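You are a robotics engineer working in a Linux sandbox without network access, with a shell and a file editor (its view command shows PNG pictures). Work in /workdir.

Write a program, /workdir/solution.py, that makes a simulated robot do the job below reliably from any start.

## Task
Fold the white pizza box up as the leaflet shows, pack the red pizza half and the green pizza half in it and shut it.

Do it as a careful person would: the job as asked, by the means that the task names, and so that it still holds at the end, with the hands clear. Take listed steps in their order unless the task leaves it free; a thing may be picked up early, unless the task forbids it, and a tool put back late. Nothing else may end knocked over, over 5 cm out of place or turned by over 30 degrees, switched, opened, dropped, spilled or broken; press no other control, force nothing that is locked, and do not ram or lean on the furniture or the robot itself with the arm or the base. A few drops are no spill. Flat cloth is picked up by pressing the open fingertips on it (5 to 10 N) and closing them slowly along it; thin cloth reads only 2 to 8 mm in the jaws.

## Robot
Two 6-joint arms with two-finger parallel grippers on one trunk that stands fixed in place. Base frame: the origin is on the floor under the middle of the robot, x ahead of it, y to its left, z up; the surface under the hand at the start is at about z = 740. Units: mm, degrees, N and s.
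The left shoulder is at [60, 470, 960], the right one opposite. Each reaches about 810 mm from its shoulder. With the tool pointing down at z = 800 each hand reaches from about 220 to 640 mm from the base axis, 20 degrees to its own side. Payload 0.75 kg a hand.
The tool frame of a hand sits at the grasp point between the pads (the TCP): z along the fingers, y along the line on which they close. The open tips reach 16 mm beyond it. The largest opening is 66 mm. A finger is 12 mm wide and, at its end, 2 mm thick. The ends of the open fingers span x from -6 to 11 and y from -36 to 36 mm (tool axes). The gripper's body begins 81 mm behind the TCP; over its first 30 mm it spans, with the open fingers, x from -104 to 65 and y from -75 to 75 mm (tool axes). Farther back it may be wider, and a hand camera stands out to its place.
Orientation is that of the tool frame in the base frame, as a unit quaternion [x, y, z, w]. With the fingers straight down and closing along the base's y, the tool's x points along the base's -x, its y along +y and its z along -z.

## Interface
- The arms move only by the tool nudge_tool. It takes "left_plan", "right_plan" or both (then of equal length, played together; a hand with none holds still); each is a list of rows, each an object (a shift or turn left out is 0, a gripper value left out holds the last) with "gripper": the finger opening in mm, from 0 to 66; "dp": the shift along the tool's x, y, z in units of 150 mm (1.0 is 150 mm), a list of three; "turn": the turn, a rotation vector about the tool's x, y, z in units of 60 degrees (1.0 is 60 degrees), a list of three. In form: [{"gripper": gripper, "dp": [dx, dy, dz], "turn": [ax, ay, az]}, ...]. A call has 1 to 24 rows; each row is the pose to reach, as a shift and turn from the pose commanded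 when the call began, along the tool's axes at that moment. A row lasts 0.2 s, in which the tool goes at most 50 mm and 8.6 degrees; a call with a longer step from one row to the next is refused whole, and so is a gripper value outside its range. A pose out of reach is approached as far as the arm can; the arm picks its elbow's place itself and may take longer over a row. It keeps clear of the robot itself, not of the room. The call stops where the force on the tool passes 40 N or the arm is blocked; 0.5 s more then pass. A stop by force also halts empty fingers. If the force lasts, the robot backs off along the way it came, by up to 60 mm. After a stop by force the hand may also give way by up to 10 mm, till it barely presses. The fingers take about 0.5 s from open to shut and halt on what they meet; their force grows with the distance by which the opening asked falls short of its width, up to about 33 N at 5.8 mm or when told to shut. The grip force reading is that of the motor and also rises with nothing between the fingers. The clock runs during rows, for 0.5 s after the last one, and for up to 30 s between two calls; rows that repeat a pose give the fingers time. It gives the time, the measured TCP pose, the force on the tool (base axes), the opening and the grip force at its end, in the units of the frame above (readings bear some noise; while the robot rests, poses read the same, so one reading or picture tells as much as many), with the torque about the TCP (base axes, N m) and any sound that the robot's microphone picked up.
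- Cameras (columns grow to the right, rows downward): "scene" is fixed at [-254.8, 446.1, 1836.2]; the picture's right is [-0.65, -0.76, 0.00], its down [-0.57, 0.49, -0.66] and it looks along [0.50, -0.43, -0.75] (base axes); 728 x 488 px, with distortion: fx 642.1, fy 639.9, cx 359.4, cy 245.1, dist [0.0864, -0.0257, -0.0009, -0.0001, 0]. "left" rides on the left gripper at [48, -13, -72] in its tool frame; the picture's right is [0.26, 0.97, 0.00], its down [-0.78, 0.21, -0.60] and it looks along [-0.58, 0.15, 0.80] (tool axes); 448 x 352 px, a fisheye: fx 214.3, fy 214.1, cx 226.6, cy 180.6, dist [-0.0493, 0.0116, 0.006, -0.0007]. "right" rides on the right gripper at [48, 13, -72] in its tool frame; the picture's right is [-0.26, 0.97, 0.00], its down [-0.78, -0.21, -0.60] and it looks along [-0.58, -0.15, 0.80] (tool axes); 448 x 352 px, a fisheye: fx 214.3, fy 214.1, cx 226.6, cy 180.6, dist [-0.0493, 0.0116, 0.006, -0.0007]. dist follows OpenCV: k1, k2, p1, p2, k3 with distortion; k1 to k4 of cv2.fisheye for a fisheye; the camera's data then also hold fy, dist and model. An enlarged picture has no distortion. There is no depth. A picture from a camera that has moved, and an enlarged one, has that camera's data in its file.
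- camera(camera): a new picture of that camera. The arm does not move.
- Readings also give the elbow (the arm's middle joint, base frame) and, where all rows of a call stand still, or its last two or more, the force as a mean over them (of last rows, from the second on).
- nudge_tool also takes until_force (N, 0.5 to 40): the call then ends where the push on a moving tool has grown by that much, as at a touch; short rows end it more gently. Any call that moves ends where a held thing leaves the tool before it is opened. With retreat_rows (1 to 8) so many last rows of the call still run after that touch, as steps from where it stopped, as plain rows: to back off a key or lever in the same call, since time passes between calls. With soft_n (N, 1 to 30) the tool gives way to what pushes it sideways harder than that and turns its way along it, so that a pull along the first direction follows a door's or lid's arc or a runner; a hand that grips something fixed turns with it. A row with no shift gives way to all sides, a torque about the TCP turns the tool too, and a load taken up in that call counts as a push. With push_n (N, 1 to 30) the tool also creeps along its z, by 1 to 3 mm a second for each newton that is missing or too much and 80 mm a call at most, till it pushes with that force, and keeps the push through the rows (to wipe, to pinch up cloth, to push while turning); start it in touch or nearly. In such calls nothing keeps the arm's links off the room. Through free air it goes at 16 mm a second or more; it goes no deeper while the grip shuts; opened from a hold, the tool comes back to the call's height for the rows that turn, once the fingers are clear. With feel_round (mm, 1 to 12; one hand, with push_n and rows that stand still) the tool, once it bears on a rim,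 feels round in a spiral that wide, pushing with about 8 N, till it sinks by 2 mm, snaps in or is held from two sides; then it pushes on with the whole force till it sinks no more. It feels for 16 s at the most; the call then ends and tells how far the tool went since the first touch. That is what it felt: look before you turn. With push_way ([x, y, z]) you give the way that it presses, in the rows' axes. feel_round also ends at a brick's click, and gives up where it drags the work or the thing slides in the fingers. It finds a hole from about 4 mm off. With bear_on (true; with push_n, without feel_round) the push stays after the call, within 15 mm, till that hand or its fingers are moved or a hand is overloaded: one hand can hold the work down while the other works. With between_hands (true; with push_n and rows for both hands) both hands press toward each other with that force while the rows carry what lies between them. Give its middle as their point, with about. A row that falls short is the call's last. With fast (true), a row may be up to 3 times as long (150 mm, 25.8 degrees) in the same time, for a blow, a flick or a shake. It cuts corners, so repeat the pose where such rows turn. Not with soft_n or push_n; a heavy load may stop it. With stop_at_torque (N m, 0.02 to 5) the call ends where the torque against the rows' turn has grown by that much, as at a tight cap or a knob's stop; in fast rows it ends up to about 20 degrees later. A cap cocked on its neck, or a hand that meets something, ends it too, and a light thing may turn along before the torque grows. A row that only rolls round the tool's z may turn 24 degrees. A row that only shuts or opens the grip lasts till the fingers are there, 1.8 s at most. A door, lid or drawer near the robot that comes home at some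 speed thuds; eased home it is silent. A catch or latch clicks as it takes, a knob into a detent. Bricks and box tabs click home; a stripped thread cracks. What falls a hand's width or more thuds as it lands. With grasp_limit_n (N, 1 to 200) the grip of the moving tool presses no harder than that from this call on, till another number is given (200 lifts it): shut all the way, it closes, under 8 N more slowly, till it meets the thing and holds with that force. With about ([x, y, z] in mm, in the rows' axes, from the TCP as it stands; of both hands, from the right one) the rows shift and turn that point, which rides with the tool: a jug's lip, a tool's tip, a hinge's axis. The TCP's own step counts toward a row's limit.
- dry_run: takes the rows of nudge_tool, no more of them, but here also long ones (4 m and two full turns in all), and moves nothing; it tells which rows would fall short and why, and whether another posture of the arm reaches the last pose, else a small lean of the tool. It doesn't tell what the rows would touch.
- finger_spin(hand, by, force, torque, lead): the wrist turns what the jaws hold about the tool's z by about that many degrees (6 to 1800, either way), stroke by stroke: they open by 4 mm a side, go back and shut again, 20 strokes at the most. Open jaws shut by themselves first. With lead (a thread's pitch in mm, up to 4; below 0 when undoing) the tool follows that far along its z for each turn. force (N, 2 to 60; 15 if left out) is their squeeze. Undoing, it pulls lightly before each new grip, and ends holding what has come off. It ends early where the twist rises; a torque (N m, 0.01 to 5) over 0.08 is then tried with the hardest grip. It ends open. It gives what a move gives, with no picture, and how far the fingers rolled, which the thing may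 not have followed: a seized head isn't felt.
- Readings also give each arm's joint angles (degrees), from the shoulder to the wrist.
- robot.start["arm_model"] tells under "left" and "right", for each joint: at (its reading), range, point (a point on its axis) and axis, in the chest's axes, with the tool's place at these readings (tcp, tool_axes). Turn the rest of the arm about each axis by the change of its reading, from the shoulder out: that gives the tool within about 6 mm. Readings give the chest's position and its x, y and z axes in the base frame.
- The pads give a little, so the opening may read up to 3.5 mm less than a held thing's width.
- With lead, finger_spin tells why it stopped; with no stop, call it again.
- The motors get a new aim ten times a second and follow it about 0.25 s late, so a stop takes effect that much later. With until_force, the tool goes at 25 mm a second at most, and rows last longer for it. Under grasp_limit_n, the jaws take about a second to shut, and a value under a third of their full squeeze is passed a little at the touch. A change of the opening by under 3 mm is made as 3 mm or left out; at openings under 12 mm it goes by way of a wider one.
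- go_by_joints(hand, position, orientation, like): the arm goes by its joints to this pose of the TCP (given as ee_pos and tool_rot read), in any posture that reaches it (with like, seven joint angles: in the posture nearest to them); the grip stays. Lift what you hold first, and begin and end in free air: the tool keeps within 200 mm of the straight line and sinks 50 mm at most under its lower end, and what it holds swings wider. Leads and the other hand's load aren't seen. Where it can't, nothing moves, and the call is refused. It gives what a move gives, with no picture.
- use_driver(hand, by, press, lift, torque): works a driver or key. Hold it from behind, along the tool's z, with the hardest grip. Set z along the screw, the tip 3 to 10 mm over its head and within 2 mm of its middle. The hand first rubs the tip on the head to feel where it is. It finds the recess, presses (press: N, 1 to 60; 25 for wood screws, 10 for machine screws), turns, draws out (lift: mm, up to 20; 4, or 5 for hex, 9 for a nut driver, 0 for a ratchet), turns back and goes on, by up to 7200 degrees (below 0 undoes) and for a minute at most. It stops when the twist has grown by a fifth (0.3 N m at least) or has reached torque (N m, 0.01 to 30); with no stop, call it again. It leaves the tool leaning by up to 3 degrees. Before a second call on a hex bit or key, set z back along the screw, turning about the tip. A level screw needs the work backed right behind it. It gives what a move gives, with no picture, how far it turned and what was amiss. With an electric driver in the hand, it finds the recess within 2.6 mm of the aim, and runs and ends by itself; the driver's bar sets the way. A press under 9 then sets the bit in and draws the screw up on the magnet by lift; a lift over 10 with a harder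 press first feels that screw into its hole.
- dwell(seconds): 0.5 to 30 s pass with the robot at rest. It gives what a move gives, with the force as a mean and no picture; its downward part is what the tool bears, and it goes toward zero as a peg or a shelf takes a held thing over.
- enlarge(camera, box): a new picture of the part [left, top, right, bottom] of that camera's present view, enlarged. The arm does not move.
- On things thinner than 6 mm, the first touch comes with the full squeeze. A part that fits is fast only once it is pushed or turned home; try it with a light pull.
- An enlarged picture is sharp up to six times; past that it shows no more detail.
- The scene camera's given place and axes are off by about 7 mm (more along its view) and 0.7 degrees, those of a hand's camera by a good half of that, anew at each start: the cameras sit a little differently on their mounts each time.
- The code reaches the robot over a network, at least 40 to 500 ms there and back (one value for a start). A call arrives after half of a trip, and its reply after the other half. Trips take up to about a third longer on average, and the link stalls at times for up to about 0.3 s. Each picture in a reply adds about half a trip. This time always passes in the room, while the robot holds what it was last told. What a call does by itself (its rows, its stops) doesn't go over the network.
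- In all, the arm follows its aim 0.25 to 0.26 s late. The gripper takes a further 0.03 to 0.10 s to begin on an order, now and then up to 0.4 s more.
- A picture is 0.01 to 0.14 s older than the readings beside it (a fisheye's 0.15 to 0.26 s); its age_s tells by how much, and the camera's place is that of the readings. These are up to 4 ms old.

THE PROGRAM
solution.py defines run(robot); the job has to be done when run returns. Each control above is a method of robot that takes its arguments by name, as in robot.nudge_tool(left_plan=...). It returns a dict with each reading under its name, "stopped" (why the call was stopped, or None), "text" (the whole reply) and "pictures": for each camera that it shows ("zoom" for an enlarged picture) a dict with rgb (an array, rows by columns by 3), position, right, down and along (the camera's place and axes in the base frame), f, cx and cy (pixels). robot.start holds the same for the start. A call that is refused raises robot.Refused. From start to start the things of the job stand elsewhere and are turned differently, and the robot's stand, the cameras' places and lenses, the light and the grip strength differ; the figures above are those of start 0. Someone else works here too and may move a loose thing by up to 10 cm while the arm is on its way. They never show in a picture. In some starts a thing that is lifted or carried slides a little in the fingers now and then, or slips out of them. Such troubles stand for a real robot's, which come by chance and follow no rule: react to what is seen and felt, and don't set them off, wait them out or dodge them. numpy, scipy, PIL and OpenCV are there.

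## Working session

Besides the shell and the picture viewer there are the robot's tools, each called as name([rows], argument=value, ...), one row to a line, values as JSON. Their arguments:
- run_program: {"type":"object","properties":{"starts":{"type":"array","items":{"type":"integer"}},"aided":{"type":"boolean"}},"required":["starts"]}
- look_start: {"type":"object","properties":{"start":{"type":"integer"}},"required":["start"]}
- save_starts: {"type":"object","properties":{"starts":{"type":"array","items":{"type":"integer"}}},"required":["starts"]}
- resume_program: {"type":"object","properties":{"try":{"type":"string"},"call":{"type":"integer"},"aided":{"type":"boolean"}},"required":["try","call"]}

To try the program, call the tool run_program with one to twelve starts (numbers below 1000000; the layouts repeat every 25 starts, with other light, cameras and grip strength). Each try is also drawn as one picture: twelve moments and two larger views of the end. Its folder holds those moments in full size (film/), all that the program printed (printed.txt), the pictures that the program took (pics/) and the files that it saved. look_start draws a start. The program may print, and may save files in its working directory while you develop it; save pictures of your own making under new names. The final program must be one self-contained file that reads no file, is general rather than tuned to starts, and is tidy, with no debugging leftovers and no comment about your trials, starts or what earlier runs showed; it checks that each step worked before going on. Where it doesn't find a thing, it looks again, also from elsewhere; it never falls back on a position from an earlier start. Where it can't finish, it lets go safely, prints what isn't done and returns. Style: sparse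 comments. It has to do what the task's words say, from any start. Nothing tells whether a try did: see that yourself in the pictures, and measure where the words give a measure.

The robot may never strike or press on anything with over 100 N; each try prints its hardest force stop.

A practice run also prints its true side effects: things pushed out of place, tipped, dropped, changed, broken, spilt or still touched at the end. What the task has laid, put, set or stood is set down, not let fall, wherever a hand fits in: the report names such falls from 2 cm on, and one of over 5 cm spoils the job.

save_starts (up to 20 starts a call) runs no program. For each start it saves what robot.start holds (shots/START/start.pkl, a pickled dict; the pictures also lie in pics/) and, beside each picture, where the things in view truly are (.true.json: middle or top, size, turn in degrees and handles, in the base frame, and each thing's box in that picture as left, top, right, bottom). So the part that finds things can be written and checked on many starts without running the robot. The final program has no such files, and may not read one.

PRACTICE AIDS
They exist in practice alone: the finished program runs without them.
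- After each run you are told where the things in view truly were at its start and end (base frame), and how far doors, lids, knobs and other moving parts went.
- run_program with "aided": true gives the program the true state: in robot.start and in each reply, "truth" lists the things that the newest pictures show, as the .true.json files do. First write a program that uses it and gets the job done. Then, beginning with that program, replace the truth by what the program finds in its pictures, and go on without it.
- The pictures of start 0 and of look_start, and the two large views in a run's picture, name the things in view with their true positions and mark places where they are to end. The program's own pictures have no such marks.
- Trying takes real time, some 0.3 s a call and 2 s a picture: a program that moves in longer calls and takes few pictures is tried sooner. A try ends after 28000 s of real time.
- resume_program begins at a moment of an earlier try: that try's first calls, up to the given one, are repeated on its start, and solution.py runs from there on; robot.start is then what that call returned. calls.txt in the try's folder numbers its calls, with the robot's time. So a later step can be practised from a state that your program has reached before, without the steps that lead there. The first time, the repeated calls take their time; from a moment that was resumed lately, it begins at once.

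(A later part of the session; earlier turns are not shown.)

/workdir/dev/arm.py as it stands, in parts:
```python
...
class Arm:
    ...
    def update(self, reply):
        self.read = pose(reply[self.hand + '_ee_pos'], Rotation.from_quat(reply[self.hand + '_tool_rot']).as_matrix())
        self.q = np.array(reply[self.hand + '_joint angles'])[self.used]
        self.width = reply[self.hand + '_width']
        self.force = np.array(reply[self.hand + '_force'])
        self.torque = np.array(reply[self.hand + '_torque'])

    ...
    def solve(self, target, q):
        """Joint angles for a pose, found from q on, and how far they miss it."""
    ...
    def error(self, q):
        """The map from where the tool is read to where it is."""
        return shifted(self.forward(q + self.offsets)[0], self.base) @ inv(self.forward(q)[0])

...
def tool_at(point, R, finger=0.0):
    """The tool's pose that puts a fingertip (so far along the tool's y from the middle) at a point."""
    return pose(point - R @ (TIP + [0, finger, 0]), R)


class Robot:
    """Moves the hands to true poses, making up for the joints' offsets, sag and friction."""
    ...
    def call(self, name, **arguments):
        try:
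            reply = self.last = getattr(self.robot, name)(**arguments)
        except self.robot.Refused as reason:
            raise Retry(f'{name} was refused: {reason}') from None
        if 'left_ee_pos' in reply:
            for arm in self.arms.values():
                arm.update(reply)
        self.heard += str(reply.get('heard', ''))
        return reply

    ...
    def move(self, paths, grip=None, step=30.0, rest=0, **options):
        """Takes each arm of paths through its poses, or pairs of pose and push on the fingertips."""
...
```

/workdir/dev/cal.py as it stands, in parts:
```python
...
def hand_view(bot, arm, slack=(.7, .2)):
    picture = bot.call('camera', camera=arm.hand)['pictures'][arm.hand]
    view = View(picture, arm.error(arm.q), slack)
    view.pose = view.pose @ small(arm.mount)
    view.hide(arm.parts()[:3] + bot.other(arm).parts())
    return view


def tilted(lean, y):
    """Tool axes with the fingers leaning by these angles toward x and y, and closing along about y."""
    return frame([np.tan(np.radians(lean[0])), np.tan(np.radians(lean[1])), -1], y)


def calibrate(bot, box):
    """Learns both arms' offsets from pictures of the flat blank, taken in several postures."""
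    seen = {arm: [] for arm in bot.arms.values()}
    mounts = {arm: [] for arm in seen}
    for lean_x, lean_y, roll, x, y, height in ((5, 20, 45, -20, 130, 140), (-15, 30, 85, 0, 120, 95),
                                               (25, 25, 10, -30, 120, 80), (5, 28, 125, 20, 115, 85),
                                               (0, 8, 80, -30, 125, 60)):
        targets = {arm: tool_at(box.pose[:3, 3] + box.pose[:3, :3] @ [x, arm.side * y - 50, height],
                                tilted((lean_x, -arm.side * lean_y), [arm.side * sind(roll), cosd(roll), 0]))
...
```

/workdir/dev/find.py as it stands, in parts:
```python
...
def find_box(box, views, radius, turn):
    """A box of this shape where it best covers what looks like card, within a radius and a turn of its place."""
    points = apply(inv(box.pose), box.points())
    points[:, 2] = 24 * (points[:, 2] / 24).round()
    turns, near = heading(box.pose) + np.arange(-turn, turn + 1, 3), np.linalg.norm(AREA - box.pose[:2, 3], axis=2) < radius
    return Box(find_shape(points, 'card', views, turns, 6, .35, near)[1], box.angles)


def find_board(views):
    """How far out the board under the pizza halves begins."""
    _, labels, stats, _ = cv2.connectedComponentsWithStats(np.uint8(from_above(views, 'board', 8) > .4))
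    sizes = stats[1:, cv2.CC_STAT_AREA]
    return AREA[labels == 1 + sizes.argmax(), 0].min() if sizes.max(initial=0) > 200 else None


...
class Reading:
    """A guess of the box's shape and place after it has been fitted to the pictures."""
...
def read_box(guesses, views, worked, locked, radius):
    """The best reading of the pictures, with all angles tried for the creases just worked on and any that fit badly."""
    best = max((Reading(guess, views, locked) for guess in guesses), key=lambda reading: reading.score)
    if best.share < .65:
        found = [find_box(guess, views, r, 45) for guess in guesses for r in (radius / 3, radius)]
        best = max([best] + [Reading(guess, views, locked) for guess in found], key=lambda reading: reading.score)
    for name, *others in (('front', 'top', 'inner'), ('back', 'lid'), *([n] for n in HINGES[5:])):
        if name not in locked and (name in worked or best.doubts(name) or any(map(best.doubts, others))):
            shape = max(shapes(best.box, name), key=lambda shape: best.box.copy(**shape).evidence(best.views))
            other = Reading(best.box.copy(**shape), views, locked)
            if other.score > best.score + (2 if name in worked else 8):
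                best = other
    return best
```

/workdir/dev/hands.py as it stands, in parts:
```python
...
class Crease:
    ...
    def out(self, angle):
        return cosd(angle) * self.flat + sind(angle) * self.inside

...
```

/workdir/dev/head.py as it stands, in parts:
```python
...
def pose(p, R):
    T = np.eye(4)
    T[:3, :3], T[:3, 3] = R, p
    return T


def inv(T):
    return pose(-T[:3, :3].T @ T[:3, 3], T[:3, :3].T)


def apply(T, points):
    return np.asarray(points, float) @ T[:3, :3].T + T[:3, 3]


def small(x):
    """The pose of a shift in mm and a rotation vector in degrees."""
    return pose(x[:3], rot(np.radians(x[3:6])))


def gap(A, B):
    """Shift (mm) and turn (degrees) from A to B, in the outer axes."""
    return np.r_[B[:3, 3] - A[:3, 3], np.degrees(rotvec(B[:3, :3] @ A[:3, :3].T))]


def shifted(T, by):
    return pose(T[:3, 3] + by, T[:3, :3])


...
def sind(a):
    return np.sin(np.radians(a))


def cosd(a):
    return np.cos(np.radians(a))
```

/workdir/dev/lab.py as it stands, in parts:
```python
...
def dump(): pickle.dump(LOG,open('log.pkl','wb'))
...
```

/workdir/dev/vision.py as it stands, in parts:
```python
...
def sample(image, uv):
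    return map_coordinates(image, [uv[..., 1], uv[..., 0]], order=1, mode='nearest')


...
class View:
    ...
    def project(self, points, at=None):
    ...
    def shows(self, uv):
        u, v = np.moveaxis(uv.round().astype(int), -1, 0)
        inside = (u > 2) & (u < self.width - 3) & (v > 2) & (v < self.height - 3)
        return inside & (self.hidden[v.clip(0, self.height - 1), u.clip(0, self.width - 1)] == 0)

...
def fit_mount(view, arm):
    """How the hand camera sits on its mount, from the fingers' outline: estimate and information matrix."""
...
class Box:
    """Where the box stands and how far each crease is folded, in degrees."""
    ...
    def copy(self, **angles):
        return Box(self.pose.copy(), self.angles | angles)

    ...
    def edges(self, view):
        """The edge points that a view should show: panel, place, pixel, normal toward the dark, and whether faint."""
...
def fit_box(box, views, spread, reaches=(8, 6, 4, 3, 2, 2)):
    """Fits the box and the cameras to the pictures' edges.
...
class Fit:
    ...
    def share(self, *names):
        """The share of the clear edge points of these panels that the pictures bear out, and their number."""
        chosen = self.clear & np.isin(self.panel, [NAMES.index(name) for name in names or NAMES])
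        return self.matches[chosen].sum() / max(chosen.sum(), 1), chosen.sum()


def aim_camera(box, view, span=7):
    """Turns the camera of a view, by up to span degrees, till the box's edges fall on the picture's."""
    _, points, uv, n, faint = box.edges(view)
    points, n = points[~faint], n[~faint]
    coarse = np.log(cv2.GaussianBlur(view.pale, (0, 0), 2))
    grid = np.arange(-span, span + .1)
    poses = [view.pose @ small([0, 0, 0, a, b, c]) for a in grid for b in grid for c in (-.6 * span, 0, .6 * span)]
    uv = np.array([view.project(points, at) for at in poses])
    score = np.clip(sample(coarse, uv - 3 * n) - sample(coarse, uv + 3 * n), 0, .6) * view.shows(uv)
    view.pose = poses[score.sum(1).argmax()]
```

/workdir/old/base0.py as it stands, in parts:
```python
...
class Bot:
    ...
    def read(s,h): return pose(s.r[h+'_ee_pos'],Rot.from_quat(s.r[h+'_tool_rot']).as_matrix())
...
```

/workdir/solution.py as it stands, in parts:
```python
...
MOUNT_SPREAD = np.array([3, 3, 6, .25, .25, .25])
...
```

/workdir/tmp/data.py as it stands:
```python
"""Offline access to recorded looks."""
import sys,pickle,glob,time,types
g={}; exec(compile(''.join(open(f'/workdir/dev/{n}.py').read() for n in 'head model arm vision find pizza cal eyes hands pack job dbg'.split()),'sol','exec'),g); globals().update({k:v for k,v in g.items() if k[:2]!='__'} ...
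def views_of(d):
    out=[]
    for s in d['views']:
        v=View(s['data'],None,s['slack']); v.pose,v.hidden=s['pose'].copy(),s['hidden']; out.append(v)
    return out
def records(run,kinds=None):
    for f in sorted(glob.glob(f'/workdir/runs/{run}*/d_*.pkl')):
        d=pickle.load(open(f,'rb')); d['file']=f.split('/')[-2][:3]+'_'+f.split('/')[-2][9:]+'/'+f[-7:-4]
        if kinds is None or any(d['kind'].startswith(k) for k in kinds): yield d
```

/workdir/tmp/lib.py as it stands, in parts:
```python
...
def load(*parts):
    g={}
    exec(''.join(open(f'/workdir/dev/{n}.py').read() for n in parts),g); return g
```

View /workdir/tmp/m.png

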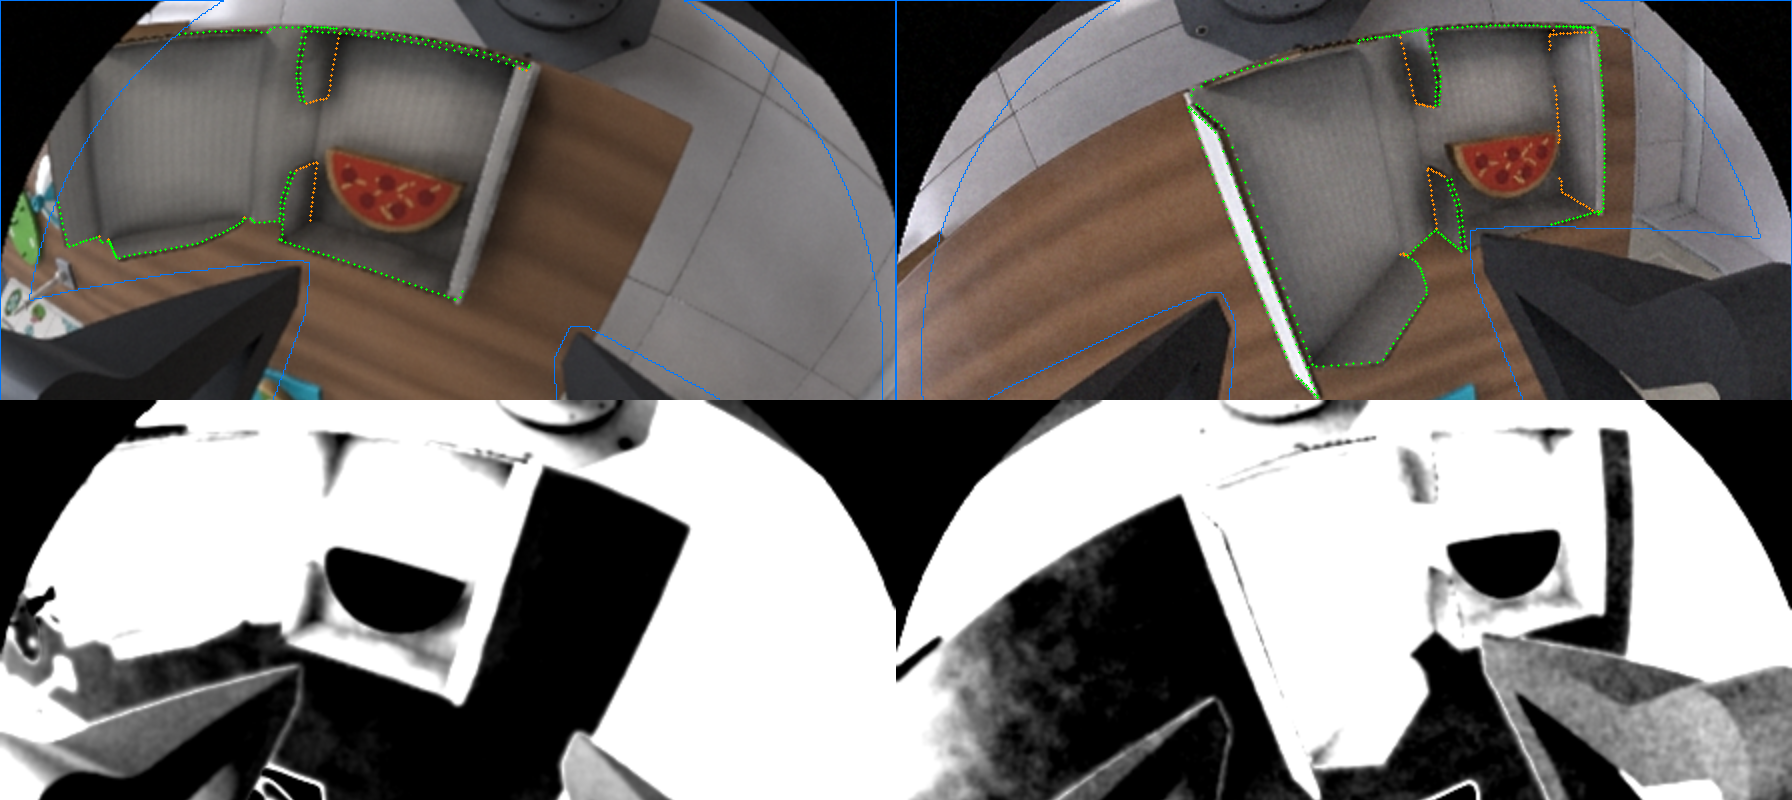

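```bash
cd /workdir && python3 - <<'E'
s=open('dev/vision.py').read()
s=s[:s.index('def aim_camera')]+'''def contrast(box, view, poses):
    """How well the box's edges fall on the picture's, with the camera at each of these poses."""
    _, points, _, n, faint = box.edges(view)
    coarse = np.log(cv2.GaussianBlur(view.pale, (0, 0), 1.7))
    uv, n = np.array([view.project(points[~faint], at) for at in poses]), n[~faint]
    return (np.clip(sample(coarse, uv - 2.5 * n) - sample(coarse, uv + 2.5 * n), -.1, .4) * view.shows(uv)).sum(1)


def aim_camera(box, view, span):
    """Turns the camera of a view, by up to span degrees, till the box's edges fall on the picture's."""
    grid = np.arange(-span, span + .1)
    poses = [view.pose @ small([0, 0, 0, a, b, c]) for a in grid for b in grid for c in grid[1::3]]
    view.pose = poses[contrast(box, view, poses).argmax()]
'''
open('dev/vision.py','w').write(s)
s=open('dev/find.py').read()
s=s.replace('''def find_board(views):''','''def slide_box(box, views):
    """The box shifted to where its edges fall best on the pictures'."""
    shifts = [np.array([x, y, 0]) for x, y in product(range(-80, 81, 4), repeat=2)]
    score = sum(contrast(box, view, [shifted(view.pose, -by) for by in shifts]) for view in views)
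    return Box(shifted(box.pose, shifts[score.argmax()]), box.angles)


def find_board(views):''')
s=s.replace('''        found = [find_box(guess, views, r, 45) for guess in guesses for r in (radius / 3, radius)]
''','''        found = [find_box(guess, views, radius, 45) for guess in guesses]
        found += [slide_box(guess, views) for guess in guesses + found]
''')
open('dev/find.py','w').write(s)
E
time OMP_NUM_THREADS=1 python3 tmp/t_look.py 061_start110 061_start103 054_start119 -m | cut -c1-170
```

```text
43 looks
061_103/030 front moved [ -1. -92.  16.] err [-0.5  0.9  0.2] share 0.86 6s top:1>15 inner:18>1
054_119/017 sideR moved [10. 37. -4.] err [-4.2 -3.4 -0.7] share 0.97 3s 
054_119/035 sideR moved [ 32. -46. -16.] err [-2.8 -2.2 -0.8] share 0.95 6s fearR:-37>-29
054_119/074 front moved [-47.  37.  -7.] err [-2.  -1.1 -1.3] share 0.86 7s top:82>55 inner:97>105 fearR:90>81
real	2m4.625s
user	3m24.152s
sys	0m2.183s
```

```bash
cd /workdir && cat > tmp/t_conf.py <<'E'
import sys; sys.path.insert(0,'/workdir/tmp')
from data import *
from multiprocessing import Pool
def test(box,V):
    r=Reading(box,V,()); g=gap(box.pose,r.box.pose); return r.share,r.count,np.hypot(*g[:2]),abs(g[5])
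def one(d):
    before=Box(*d['before']['box']); V=views_of(d); rng=np.random.default_rng(int(d['file'][-3:])); out=[test(before,V)]
    for r in (8,20,45,90):
        a=rng.uniform(0,6.3); b=before.copy(); b.pose=b.pose@small([r*np.cos(a),r*np.sin(a),0,0,0,rng.uniform(-r,r)/6]); out.append(test(b,V))
    return d['file'],d['kind'][8:],len(V),np.array(out),np.hypot(*gap(before.pose,d['truth'][0])[:2])
if __name__=='__main__':
    D=[d for run in sys.argv[1:] for d in records(run,['confirm']) if d['kind'][8:] not in('red','green')]
    R=Pool(2).map(one,D,1); pickle.dump(R,open('/workdir/tmp/conf.pkl','wb'))
    import collections; K=collections.defaultdict(list)
    for f,k,n,o,m in R: K[k,n].append(o)
    for (k,n),o in sorted(K.items()):
        o=np.array(o); print(f'{k:6}',n,len(o),'share min %.2f med %.2f count min %d shift max %.1f turn %.1f'%(o[:,0,0].min(),np.median(o[:,0,0]),o[:,0,1].min(),o[:,0,2].max(),o[:,0,3].max()),'| moved: max share',o[:,2:,0].max(0).round(2).tolist())
E
time OMP_NUM_THREADS=1 python3 tmp/t_conf.py 061 054_start124 053
```

```text
aside  1 4 share min 0.63 med 0.64 count min 197 shift max 1.5 turn 1.1 | moved: max share [0.29, 0.12, 0.11]
back   1 3 share min 0.51 med 0.56 count min 88 shift max 2.1 turn 0.8 | moved: max share [0.3, 0.14, 0.04]
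back   2 3 share min 0.68 med 0.73 count min 354 shift max 1.3 turn 0.9 | moved: max share [0.54, 0.13, 0.06]
bearL  1 5 share min 0.79 med 0.84 count min 161 shift max 2.4 turn 0.9 | moved: max share [0.86, 0.15, 0.11]
bearL  2 5 share min 0.82 med 0.84 count min 313 shift max 2.4 turn 0.9 | moved: max share [0.72, 0.12, 0.13]
bearR  1 4 share min 0.86 med 0.93 count min 255 shift max 1.9 turn 0.6 | moved: max share [0.94, 0.37, 0.13]
bearR  2 4 share min 0.92 med 0.94 count min 367 shift max 1.9 turn 0.9 | moved: max share [0.96, 0.34, 0.2]
fearL  1 4 share min 0.66 med 0.68 count min 119 shift max 2.8 turn 0.6 | moved: max share [0.84, 0.09, 0.11]
fearL  2 4 share min 0.74 med 0.76 count min 390 shift max 2.0 turn 0.8 | moved: max share [0.34, 0.08, 0.09]
fearR  1 4 share min 0.67 med 0.74 count min 236 shift max 1.2 turn 1.2 | moved: max share [0.86, 0.14, 0.06]
fearR  2 4 share min 0.77 med 0.80 count min 508 shift max 2.4 turn 1.1 | moved: max share [0.78, 0.27, 0.15]
flap   1 3 share min 0.95 med 0.97 count min 62 shift max 2.7 turn 0.8 | moved: max share [0.7, 0.04, 0.29]
flap   2 3 share min 0.91 med 0.95 count min 194 shift max 1.7 turn 0.8 | moved: max share [0.95, 0.24, 0.07]
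front  1 7 share min 0.20 med 0.49 count min 60 shift max 4.9 turn 2.5 | moved: max share [0.34, 0.08, 0.1]
front  2 7 share min 0.74 med 0.91 count min 261 shift max 1.6 turn 0.7 | moved: max share [0.63, 0.12, 0.19]
lid    1 3 share min 0.60 med 0.62 count min 128 shift max 2.1 turn 0.4 | moved: max share [0.34, 0.1, 0.28]
lid    2 3 share min 0.66 med 0.67 count min 464 shift max 2.2 turn 0.7 | moved: max share [0.66, 0.23, 0.12]
place  1 54 share min 0.45 med 0.88 count min 59 shift max 5.7 turn 1.9 | moved: max share [0.92, 0.42, 0.39]
place  2 10 share min 0.90 med 0.95 count min 278 shift max 1.6 turn 1.5 | moved: max share [0.97, 0.18, 0.28]
sideL  1 6 share min 0.61 med 0.70 count min 104 shift max 6.2 turn 1.1 | moved: max share [0.79, 0.24, 0.13]
sideL  2 6 share min 0.78 med 0.87 count min 273 shift max 3.0 turn 1.2 | moved: max share [0.91, 0.13, 0.13]
sideR  1 4 share min 0.58 med 0.62 count min 184 shift max 1.8 turn 1.0 | moved: max share [0.68, 0.26, 0.14]
sideR  2 4 share min 0.75 med 0.89 count min 379 shift max 1.3 turn 1.2 | moved: max share [0.93, 0.37, 0.1]
top    1 3 share min 0.74 med 0.77 count min 88 shift max 1.1 turn 0.8 | moved: max share [0.58, 0.52, 0.01]
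wingL  1 3 share min 0.46 med 0.51 count min 120 shift max 2.4 turn 1.5 | moved: max share [0.52, 0.07, 0.07]
wingL  2 3 share min 0.72 med 0.74 count min 289 shift max 2.1 turn 1.3 | moved: max share [0.81, 0.33, 0.04]
wingR  1 4 share min 0.37 med 0.40 count min 159 shift max 3.2 turn 0.7 | moved: max share [0.41, 0.08, 0.12]
wingR  2 4 share min 0.61 med 0.66 count min 299 shift max 1.6 turn 0.8 | moved: max share [0.76, 0.29, 0.09]
real	0m34.660s
user	0m58.757s
sys	0m0.944s
```

save_starts(starts=[119,122,110,103])

```text
shots/119: start.pkl, pics/000_scene.true.json, pics/000_right.true.json, pics/000_left.true.json
shots/122: start.pkl, pics/000_scene.true.json, pics/000_right.true.json, pics/000_left.true.json
shots/110: start.pkl, pics/000_scene.true.json, pics/000_right.true.json, pics/000_left.true.json
shots/103: start.pkl, pics/000_scene.true.json, pics/000_right.true.json, pics/000_left.true.json
```

```bash
cd /workdir && python3 - <<'E'
s=open('dev/cal.py').read()
a=s.index('def calibrate')
s=s[:a]+'''def learn_offsets(box, sights, mounts):
    """Fits both arms' offsets and the box's place to where the cameras were found; gives each sight's misfit."""
    spread = np.r_[20, 20, 3, np.tile(np.r_[1, .4, .5, 2.5, 2, 2.5, 2.5, 2.5, 2.5, MOUNT_SPREAD], 2)]
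    floor = np.diag(np.repeat([.4, .1], 3) ** 2)

    def misfits(x):
        moved = box.pose @ small([x[0], x[1], 0, 0, 0, x[2]]) @ inv(box.pose)
        out = [x / spread]
        for arm, values in zip(mounts, x[3:].reshape(2, -1)):
            arm.offsets, arm.base, arm.mount = np.split(values, [6, 9])
            for mount, information in mounts[arm]:
                out.append(np.linalg.cholesky(information / len(mounts[arm]) + 1e-3 * np.eye(6)).T @ (arm.mount - mount))
        for arm, q, view, information in sights:
            miss = gap(arm.error(q) @ view.given @ small(arm.mount), moved @ view.pose)
            out.append(np.linalg.solve(np.linalg.cholesky(np.linalg.inv(information + 1e-3 * np.eye(6)) + floor), miss))
        return np.concatenate(out)

    x = least_squares(misfits, np.zeros(len(spread)), loss='soft_l1', f_scale=2).x
    left_over = misfits(x)[-6 * len(sights):].reshape(-1, 6)
    box.pose = box.pose @ small([x[0], x[1], 0, 0, 0, x[2]])
    return np.sqrt((left_over ** 2).mean(1))


def calibrate(bot, box):
    """Learns the arms' offsets from pictures of the flat blank in several postures. Tells whether these agree."""
    shots, mounts = [], {arm: [] for arm in bot.arms.values()}
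    for lean_x, lean_y, roll, x, y, height in ((5, 20, 45, -20, 130, 140), (-15, 30, 85, 0, 120, 95),
                                               (25, 25, 10, -30, 120, 80), (5, 28, 125, 20, 115, 85),
                                               (0, 8, 80, -30, 125, 60)):
        bot.move({arm: tool_at(apply(box.pose, [x, arm.side * y - 50, height]),
                               tilted((lean_x, -arm.side * lean_y), [arm.side * sind(roll), cosd(roll), 0]))
                  for arm in mounts}, rest=2)
        for arm in mounts:
            view = hand_view(bot, arm, slack=(15, 4))
            shots.append((arm, arm.q, view))
            mounts[arm].append(fit_mount(view, arm))
    for span in (12, 4):
        sights = []
        for arm, q, view in shots:
            view.pose = arm.error(q) @ view.given @ small(arm.mount)
            aim_camera(box, view, span)
            fit = fit_box(box.copy(), [view], {}, (10, 8, 6, 4, 3, 2, 2))
            if fit.share()[0] > .6 and fit.share()[1] > 100:
                sights.append((arm, q, view, fit.information[-6:, -6:]))
        if len(sights) < 5:
            return False
        misfits = learn_offsets(box, sights, mounts)
    for arm in mounts:
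        arm.goal = arm.true
    agreeing = Counter(sight[0] for sight, misfit in zip(sights, misfits) if misfit < 3)
    return min(agreeing[arm] for arm in mounts) >= 4
'''
open('dev/cal.py','w').write(s)
E
cat > tmp/t_cal.py <<'E'
import sys,re; sys.path.insert(0,'/workdir/tmp')
from data import *
def replay(run,start,off=(15,-12,0,0,0,2)):
    d=next(records(run,['cal'])); log=[l for l in pickle.load(open(glob.glob(f'/workdir/runs/{run}*/log.pkl')[0],'rb'))]
    def parse(t): return {k:eval(v) for k,v in re.findall(r'^((?:left|right)_[a-z _]+): (.*)$',t,re.M) if v[0] in '[0123456789-'}
    reps=[];last=None
    for l in log:
        p=parse(l['text'])
        if 'left_ee_pos' in p: last=p
        if l['name']=='camera': reps.append(last)
    shots=iter(zip(reps[2:12],d['views']))
    class R: start=None
    R.start=pickle.load(open(f'/workdir/shots/{start}/start.pkl','rb')); bot=Robot(R)
    def call(name,camera):
        r,s=next(shots)
        for a in bot.arms.values(): a.update(r)
        return {'pictures':{camera:s['data']}}
    bot.call=call; bot.move=lambda *a,**k:0
    t=Box(*d['truth']); box=Box(t.pose@small(off))
    old=g['learn_offsets']; keep=[]
    def spy(b,s,m):
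        r=old(b,s,m); print('   ',*[f'{x[0].hand[0]}{v:.1f}' for x,v in zip(s,r)]); keep[:]=[s,m]; return r
    g['learn_offsets']=spy; t0=time.time(); ok=calibrate(bot,box); g['learn_offsets']=old
    print(run,ok,gap(t.pose,box.pose)[[0,1,5]],'%.0fs'%(time.time()-t0),*[f'\n    {a.offsets} {a.base} {a.mount}' for a in bot.arms.values()])
    return bot,box,keep
if __name__=='__main__':
    for s in sys.argv[1:]: replay('061_start'+s,s)
E
OMP_NUM_THREADS=1 python3 tmp/t_cal.py 119 122 110 103
```

```text
    l0.5 r0.9 l0.8 r1.1 l1.4 r0.8 l1.0 l0.9 r1.0
    l0.4 r1.1 l0.8 r0.7 l1.4 r1.0 l1.0 r0.8 l0.9 r1.2
061_start119 True [ 4.6 -2.9 -1.3] 10s 
    [ 2.  -0.1 -0.6 -1.3 -3.6  0.2] [-0.7  1.7 -2. ] [ 3.3 -1.3 -4.4 -0.1 -0.2 -0.1] 
    [-0.5 -0.1 -0.3  0.5  1.2 -0.8] [ 0.8 -1.7  0. ] [-3.2 -2.8 -4.8 -0.7  0.1  0.3]
    l0.6 r0.8 l0.5 r0.6 l0.7 r1.1 l0.5 r0.5 l0.5 r0.8
    l0.6 r0.9 l0.5 r0.6 l0.6 r1.1 l0.5 r0.5 l0.5 r0.8
061_start122 True [-1.5  0.3  0.2] 11s 
    [-1.  -0.2  0.2  2.8  0.4 -1. ] [ 0.   2.5 -0.4] [ 1.5  1.3  6.9 -0.7 -0.  -0.1] 
    [-0.9 -0.4 -0.1  4.2 -0.6 -2.3] [-0.  -2.5 -1.3] [-2.1 -5.1 11.4 -0.3  0.2  0.1]
    l0.3 r0.5 l0.6 r0.2 l0.4 r0.5 l0.6 r0.5 l0.4 r0.6
    l0.3 r0.5 l0.6 r0.3 l0.4 r0.5 l0.6 r0.5 l0.4 r0.6
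061_start110 True [0.4 2.7 0.6] 11s 
    [ 0.6  0.1  0.1 -2.9  0.8  0.9] [ 0.2 -1.9 -0. ] [ 3.2 -5.3  1.3 -0.1  0.3 -0.2] 
    [ 1.1  0.2  0.1 -2.1 -1.5  0.4] [-0.2  1.9  1.9] [-2.1  3.3 -2.3 -0.1  0.3 -0.1]
    l0.6 r0.6 l0.4 r0.3 l0.3 r0.3 l0.6 r0.3 l0.5 r0.4
    l0.6 r0.6 l0.4 r0.3 l0.3 r0.3 l0.6 r0.3 l0.5 r0.4
061_start103 True [ 0.5 -1.7 -0.5] 9s 
    [ 1.1  0.1  0.1 -3.5 -0.3  0.9] [-0.1 -3.2 -0.2] [ 0.7  0.4  5.1 -0.1 -0.   0.1] 
    [ 0.8  0.1  0.2 -3.4  0.1  1.1] [0.1 3.2 1.3] [-0.   0.4  1.9 -0.2 -0.3 -0. ]
```

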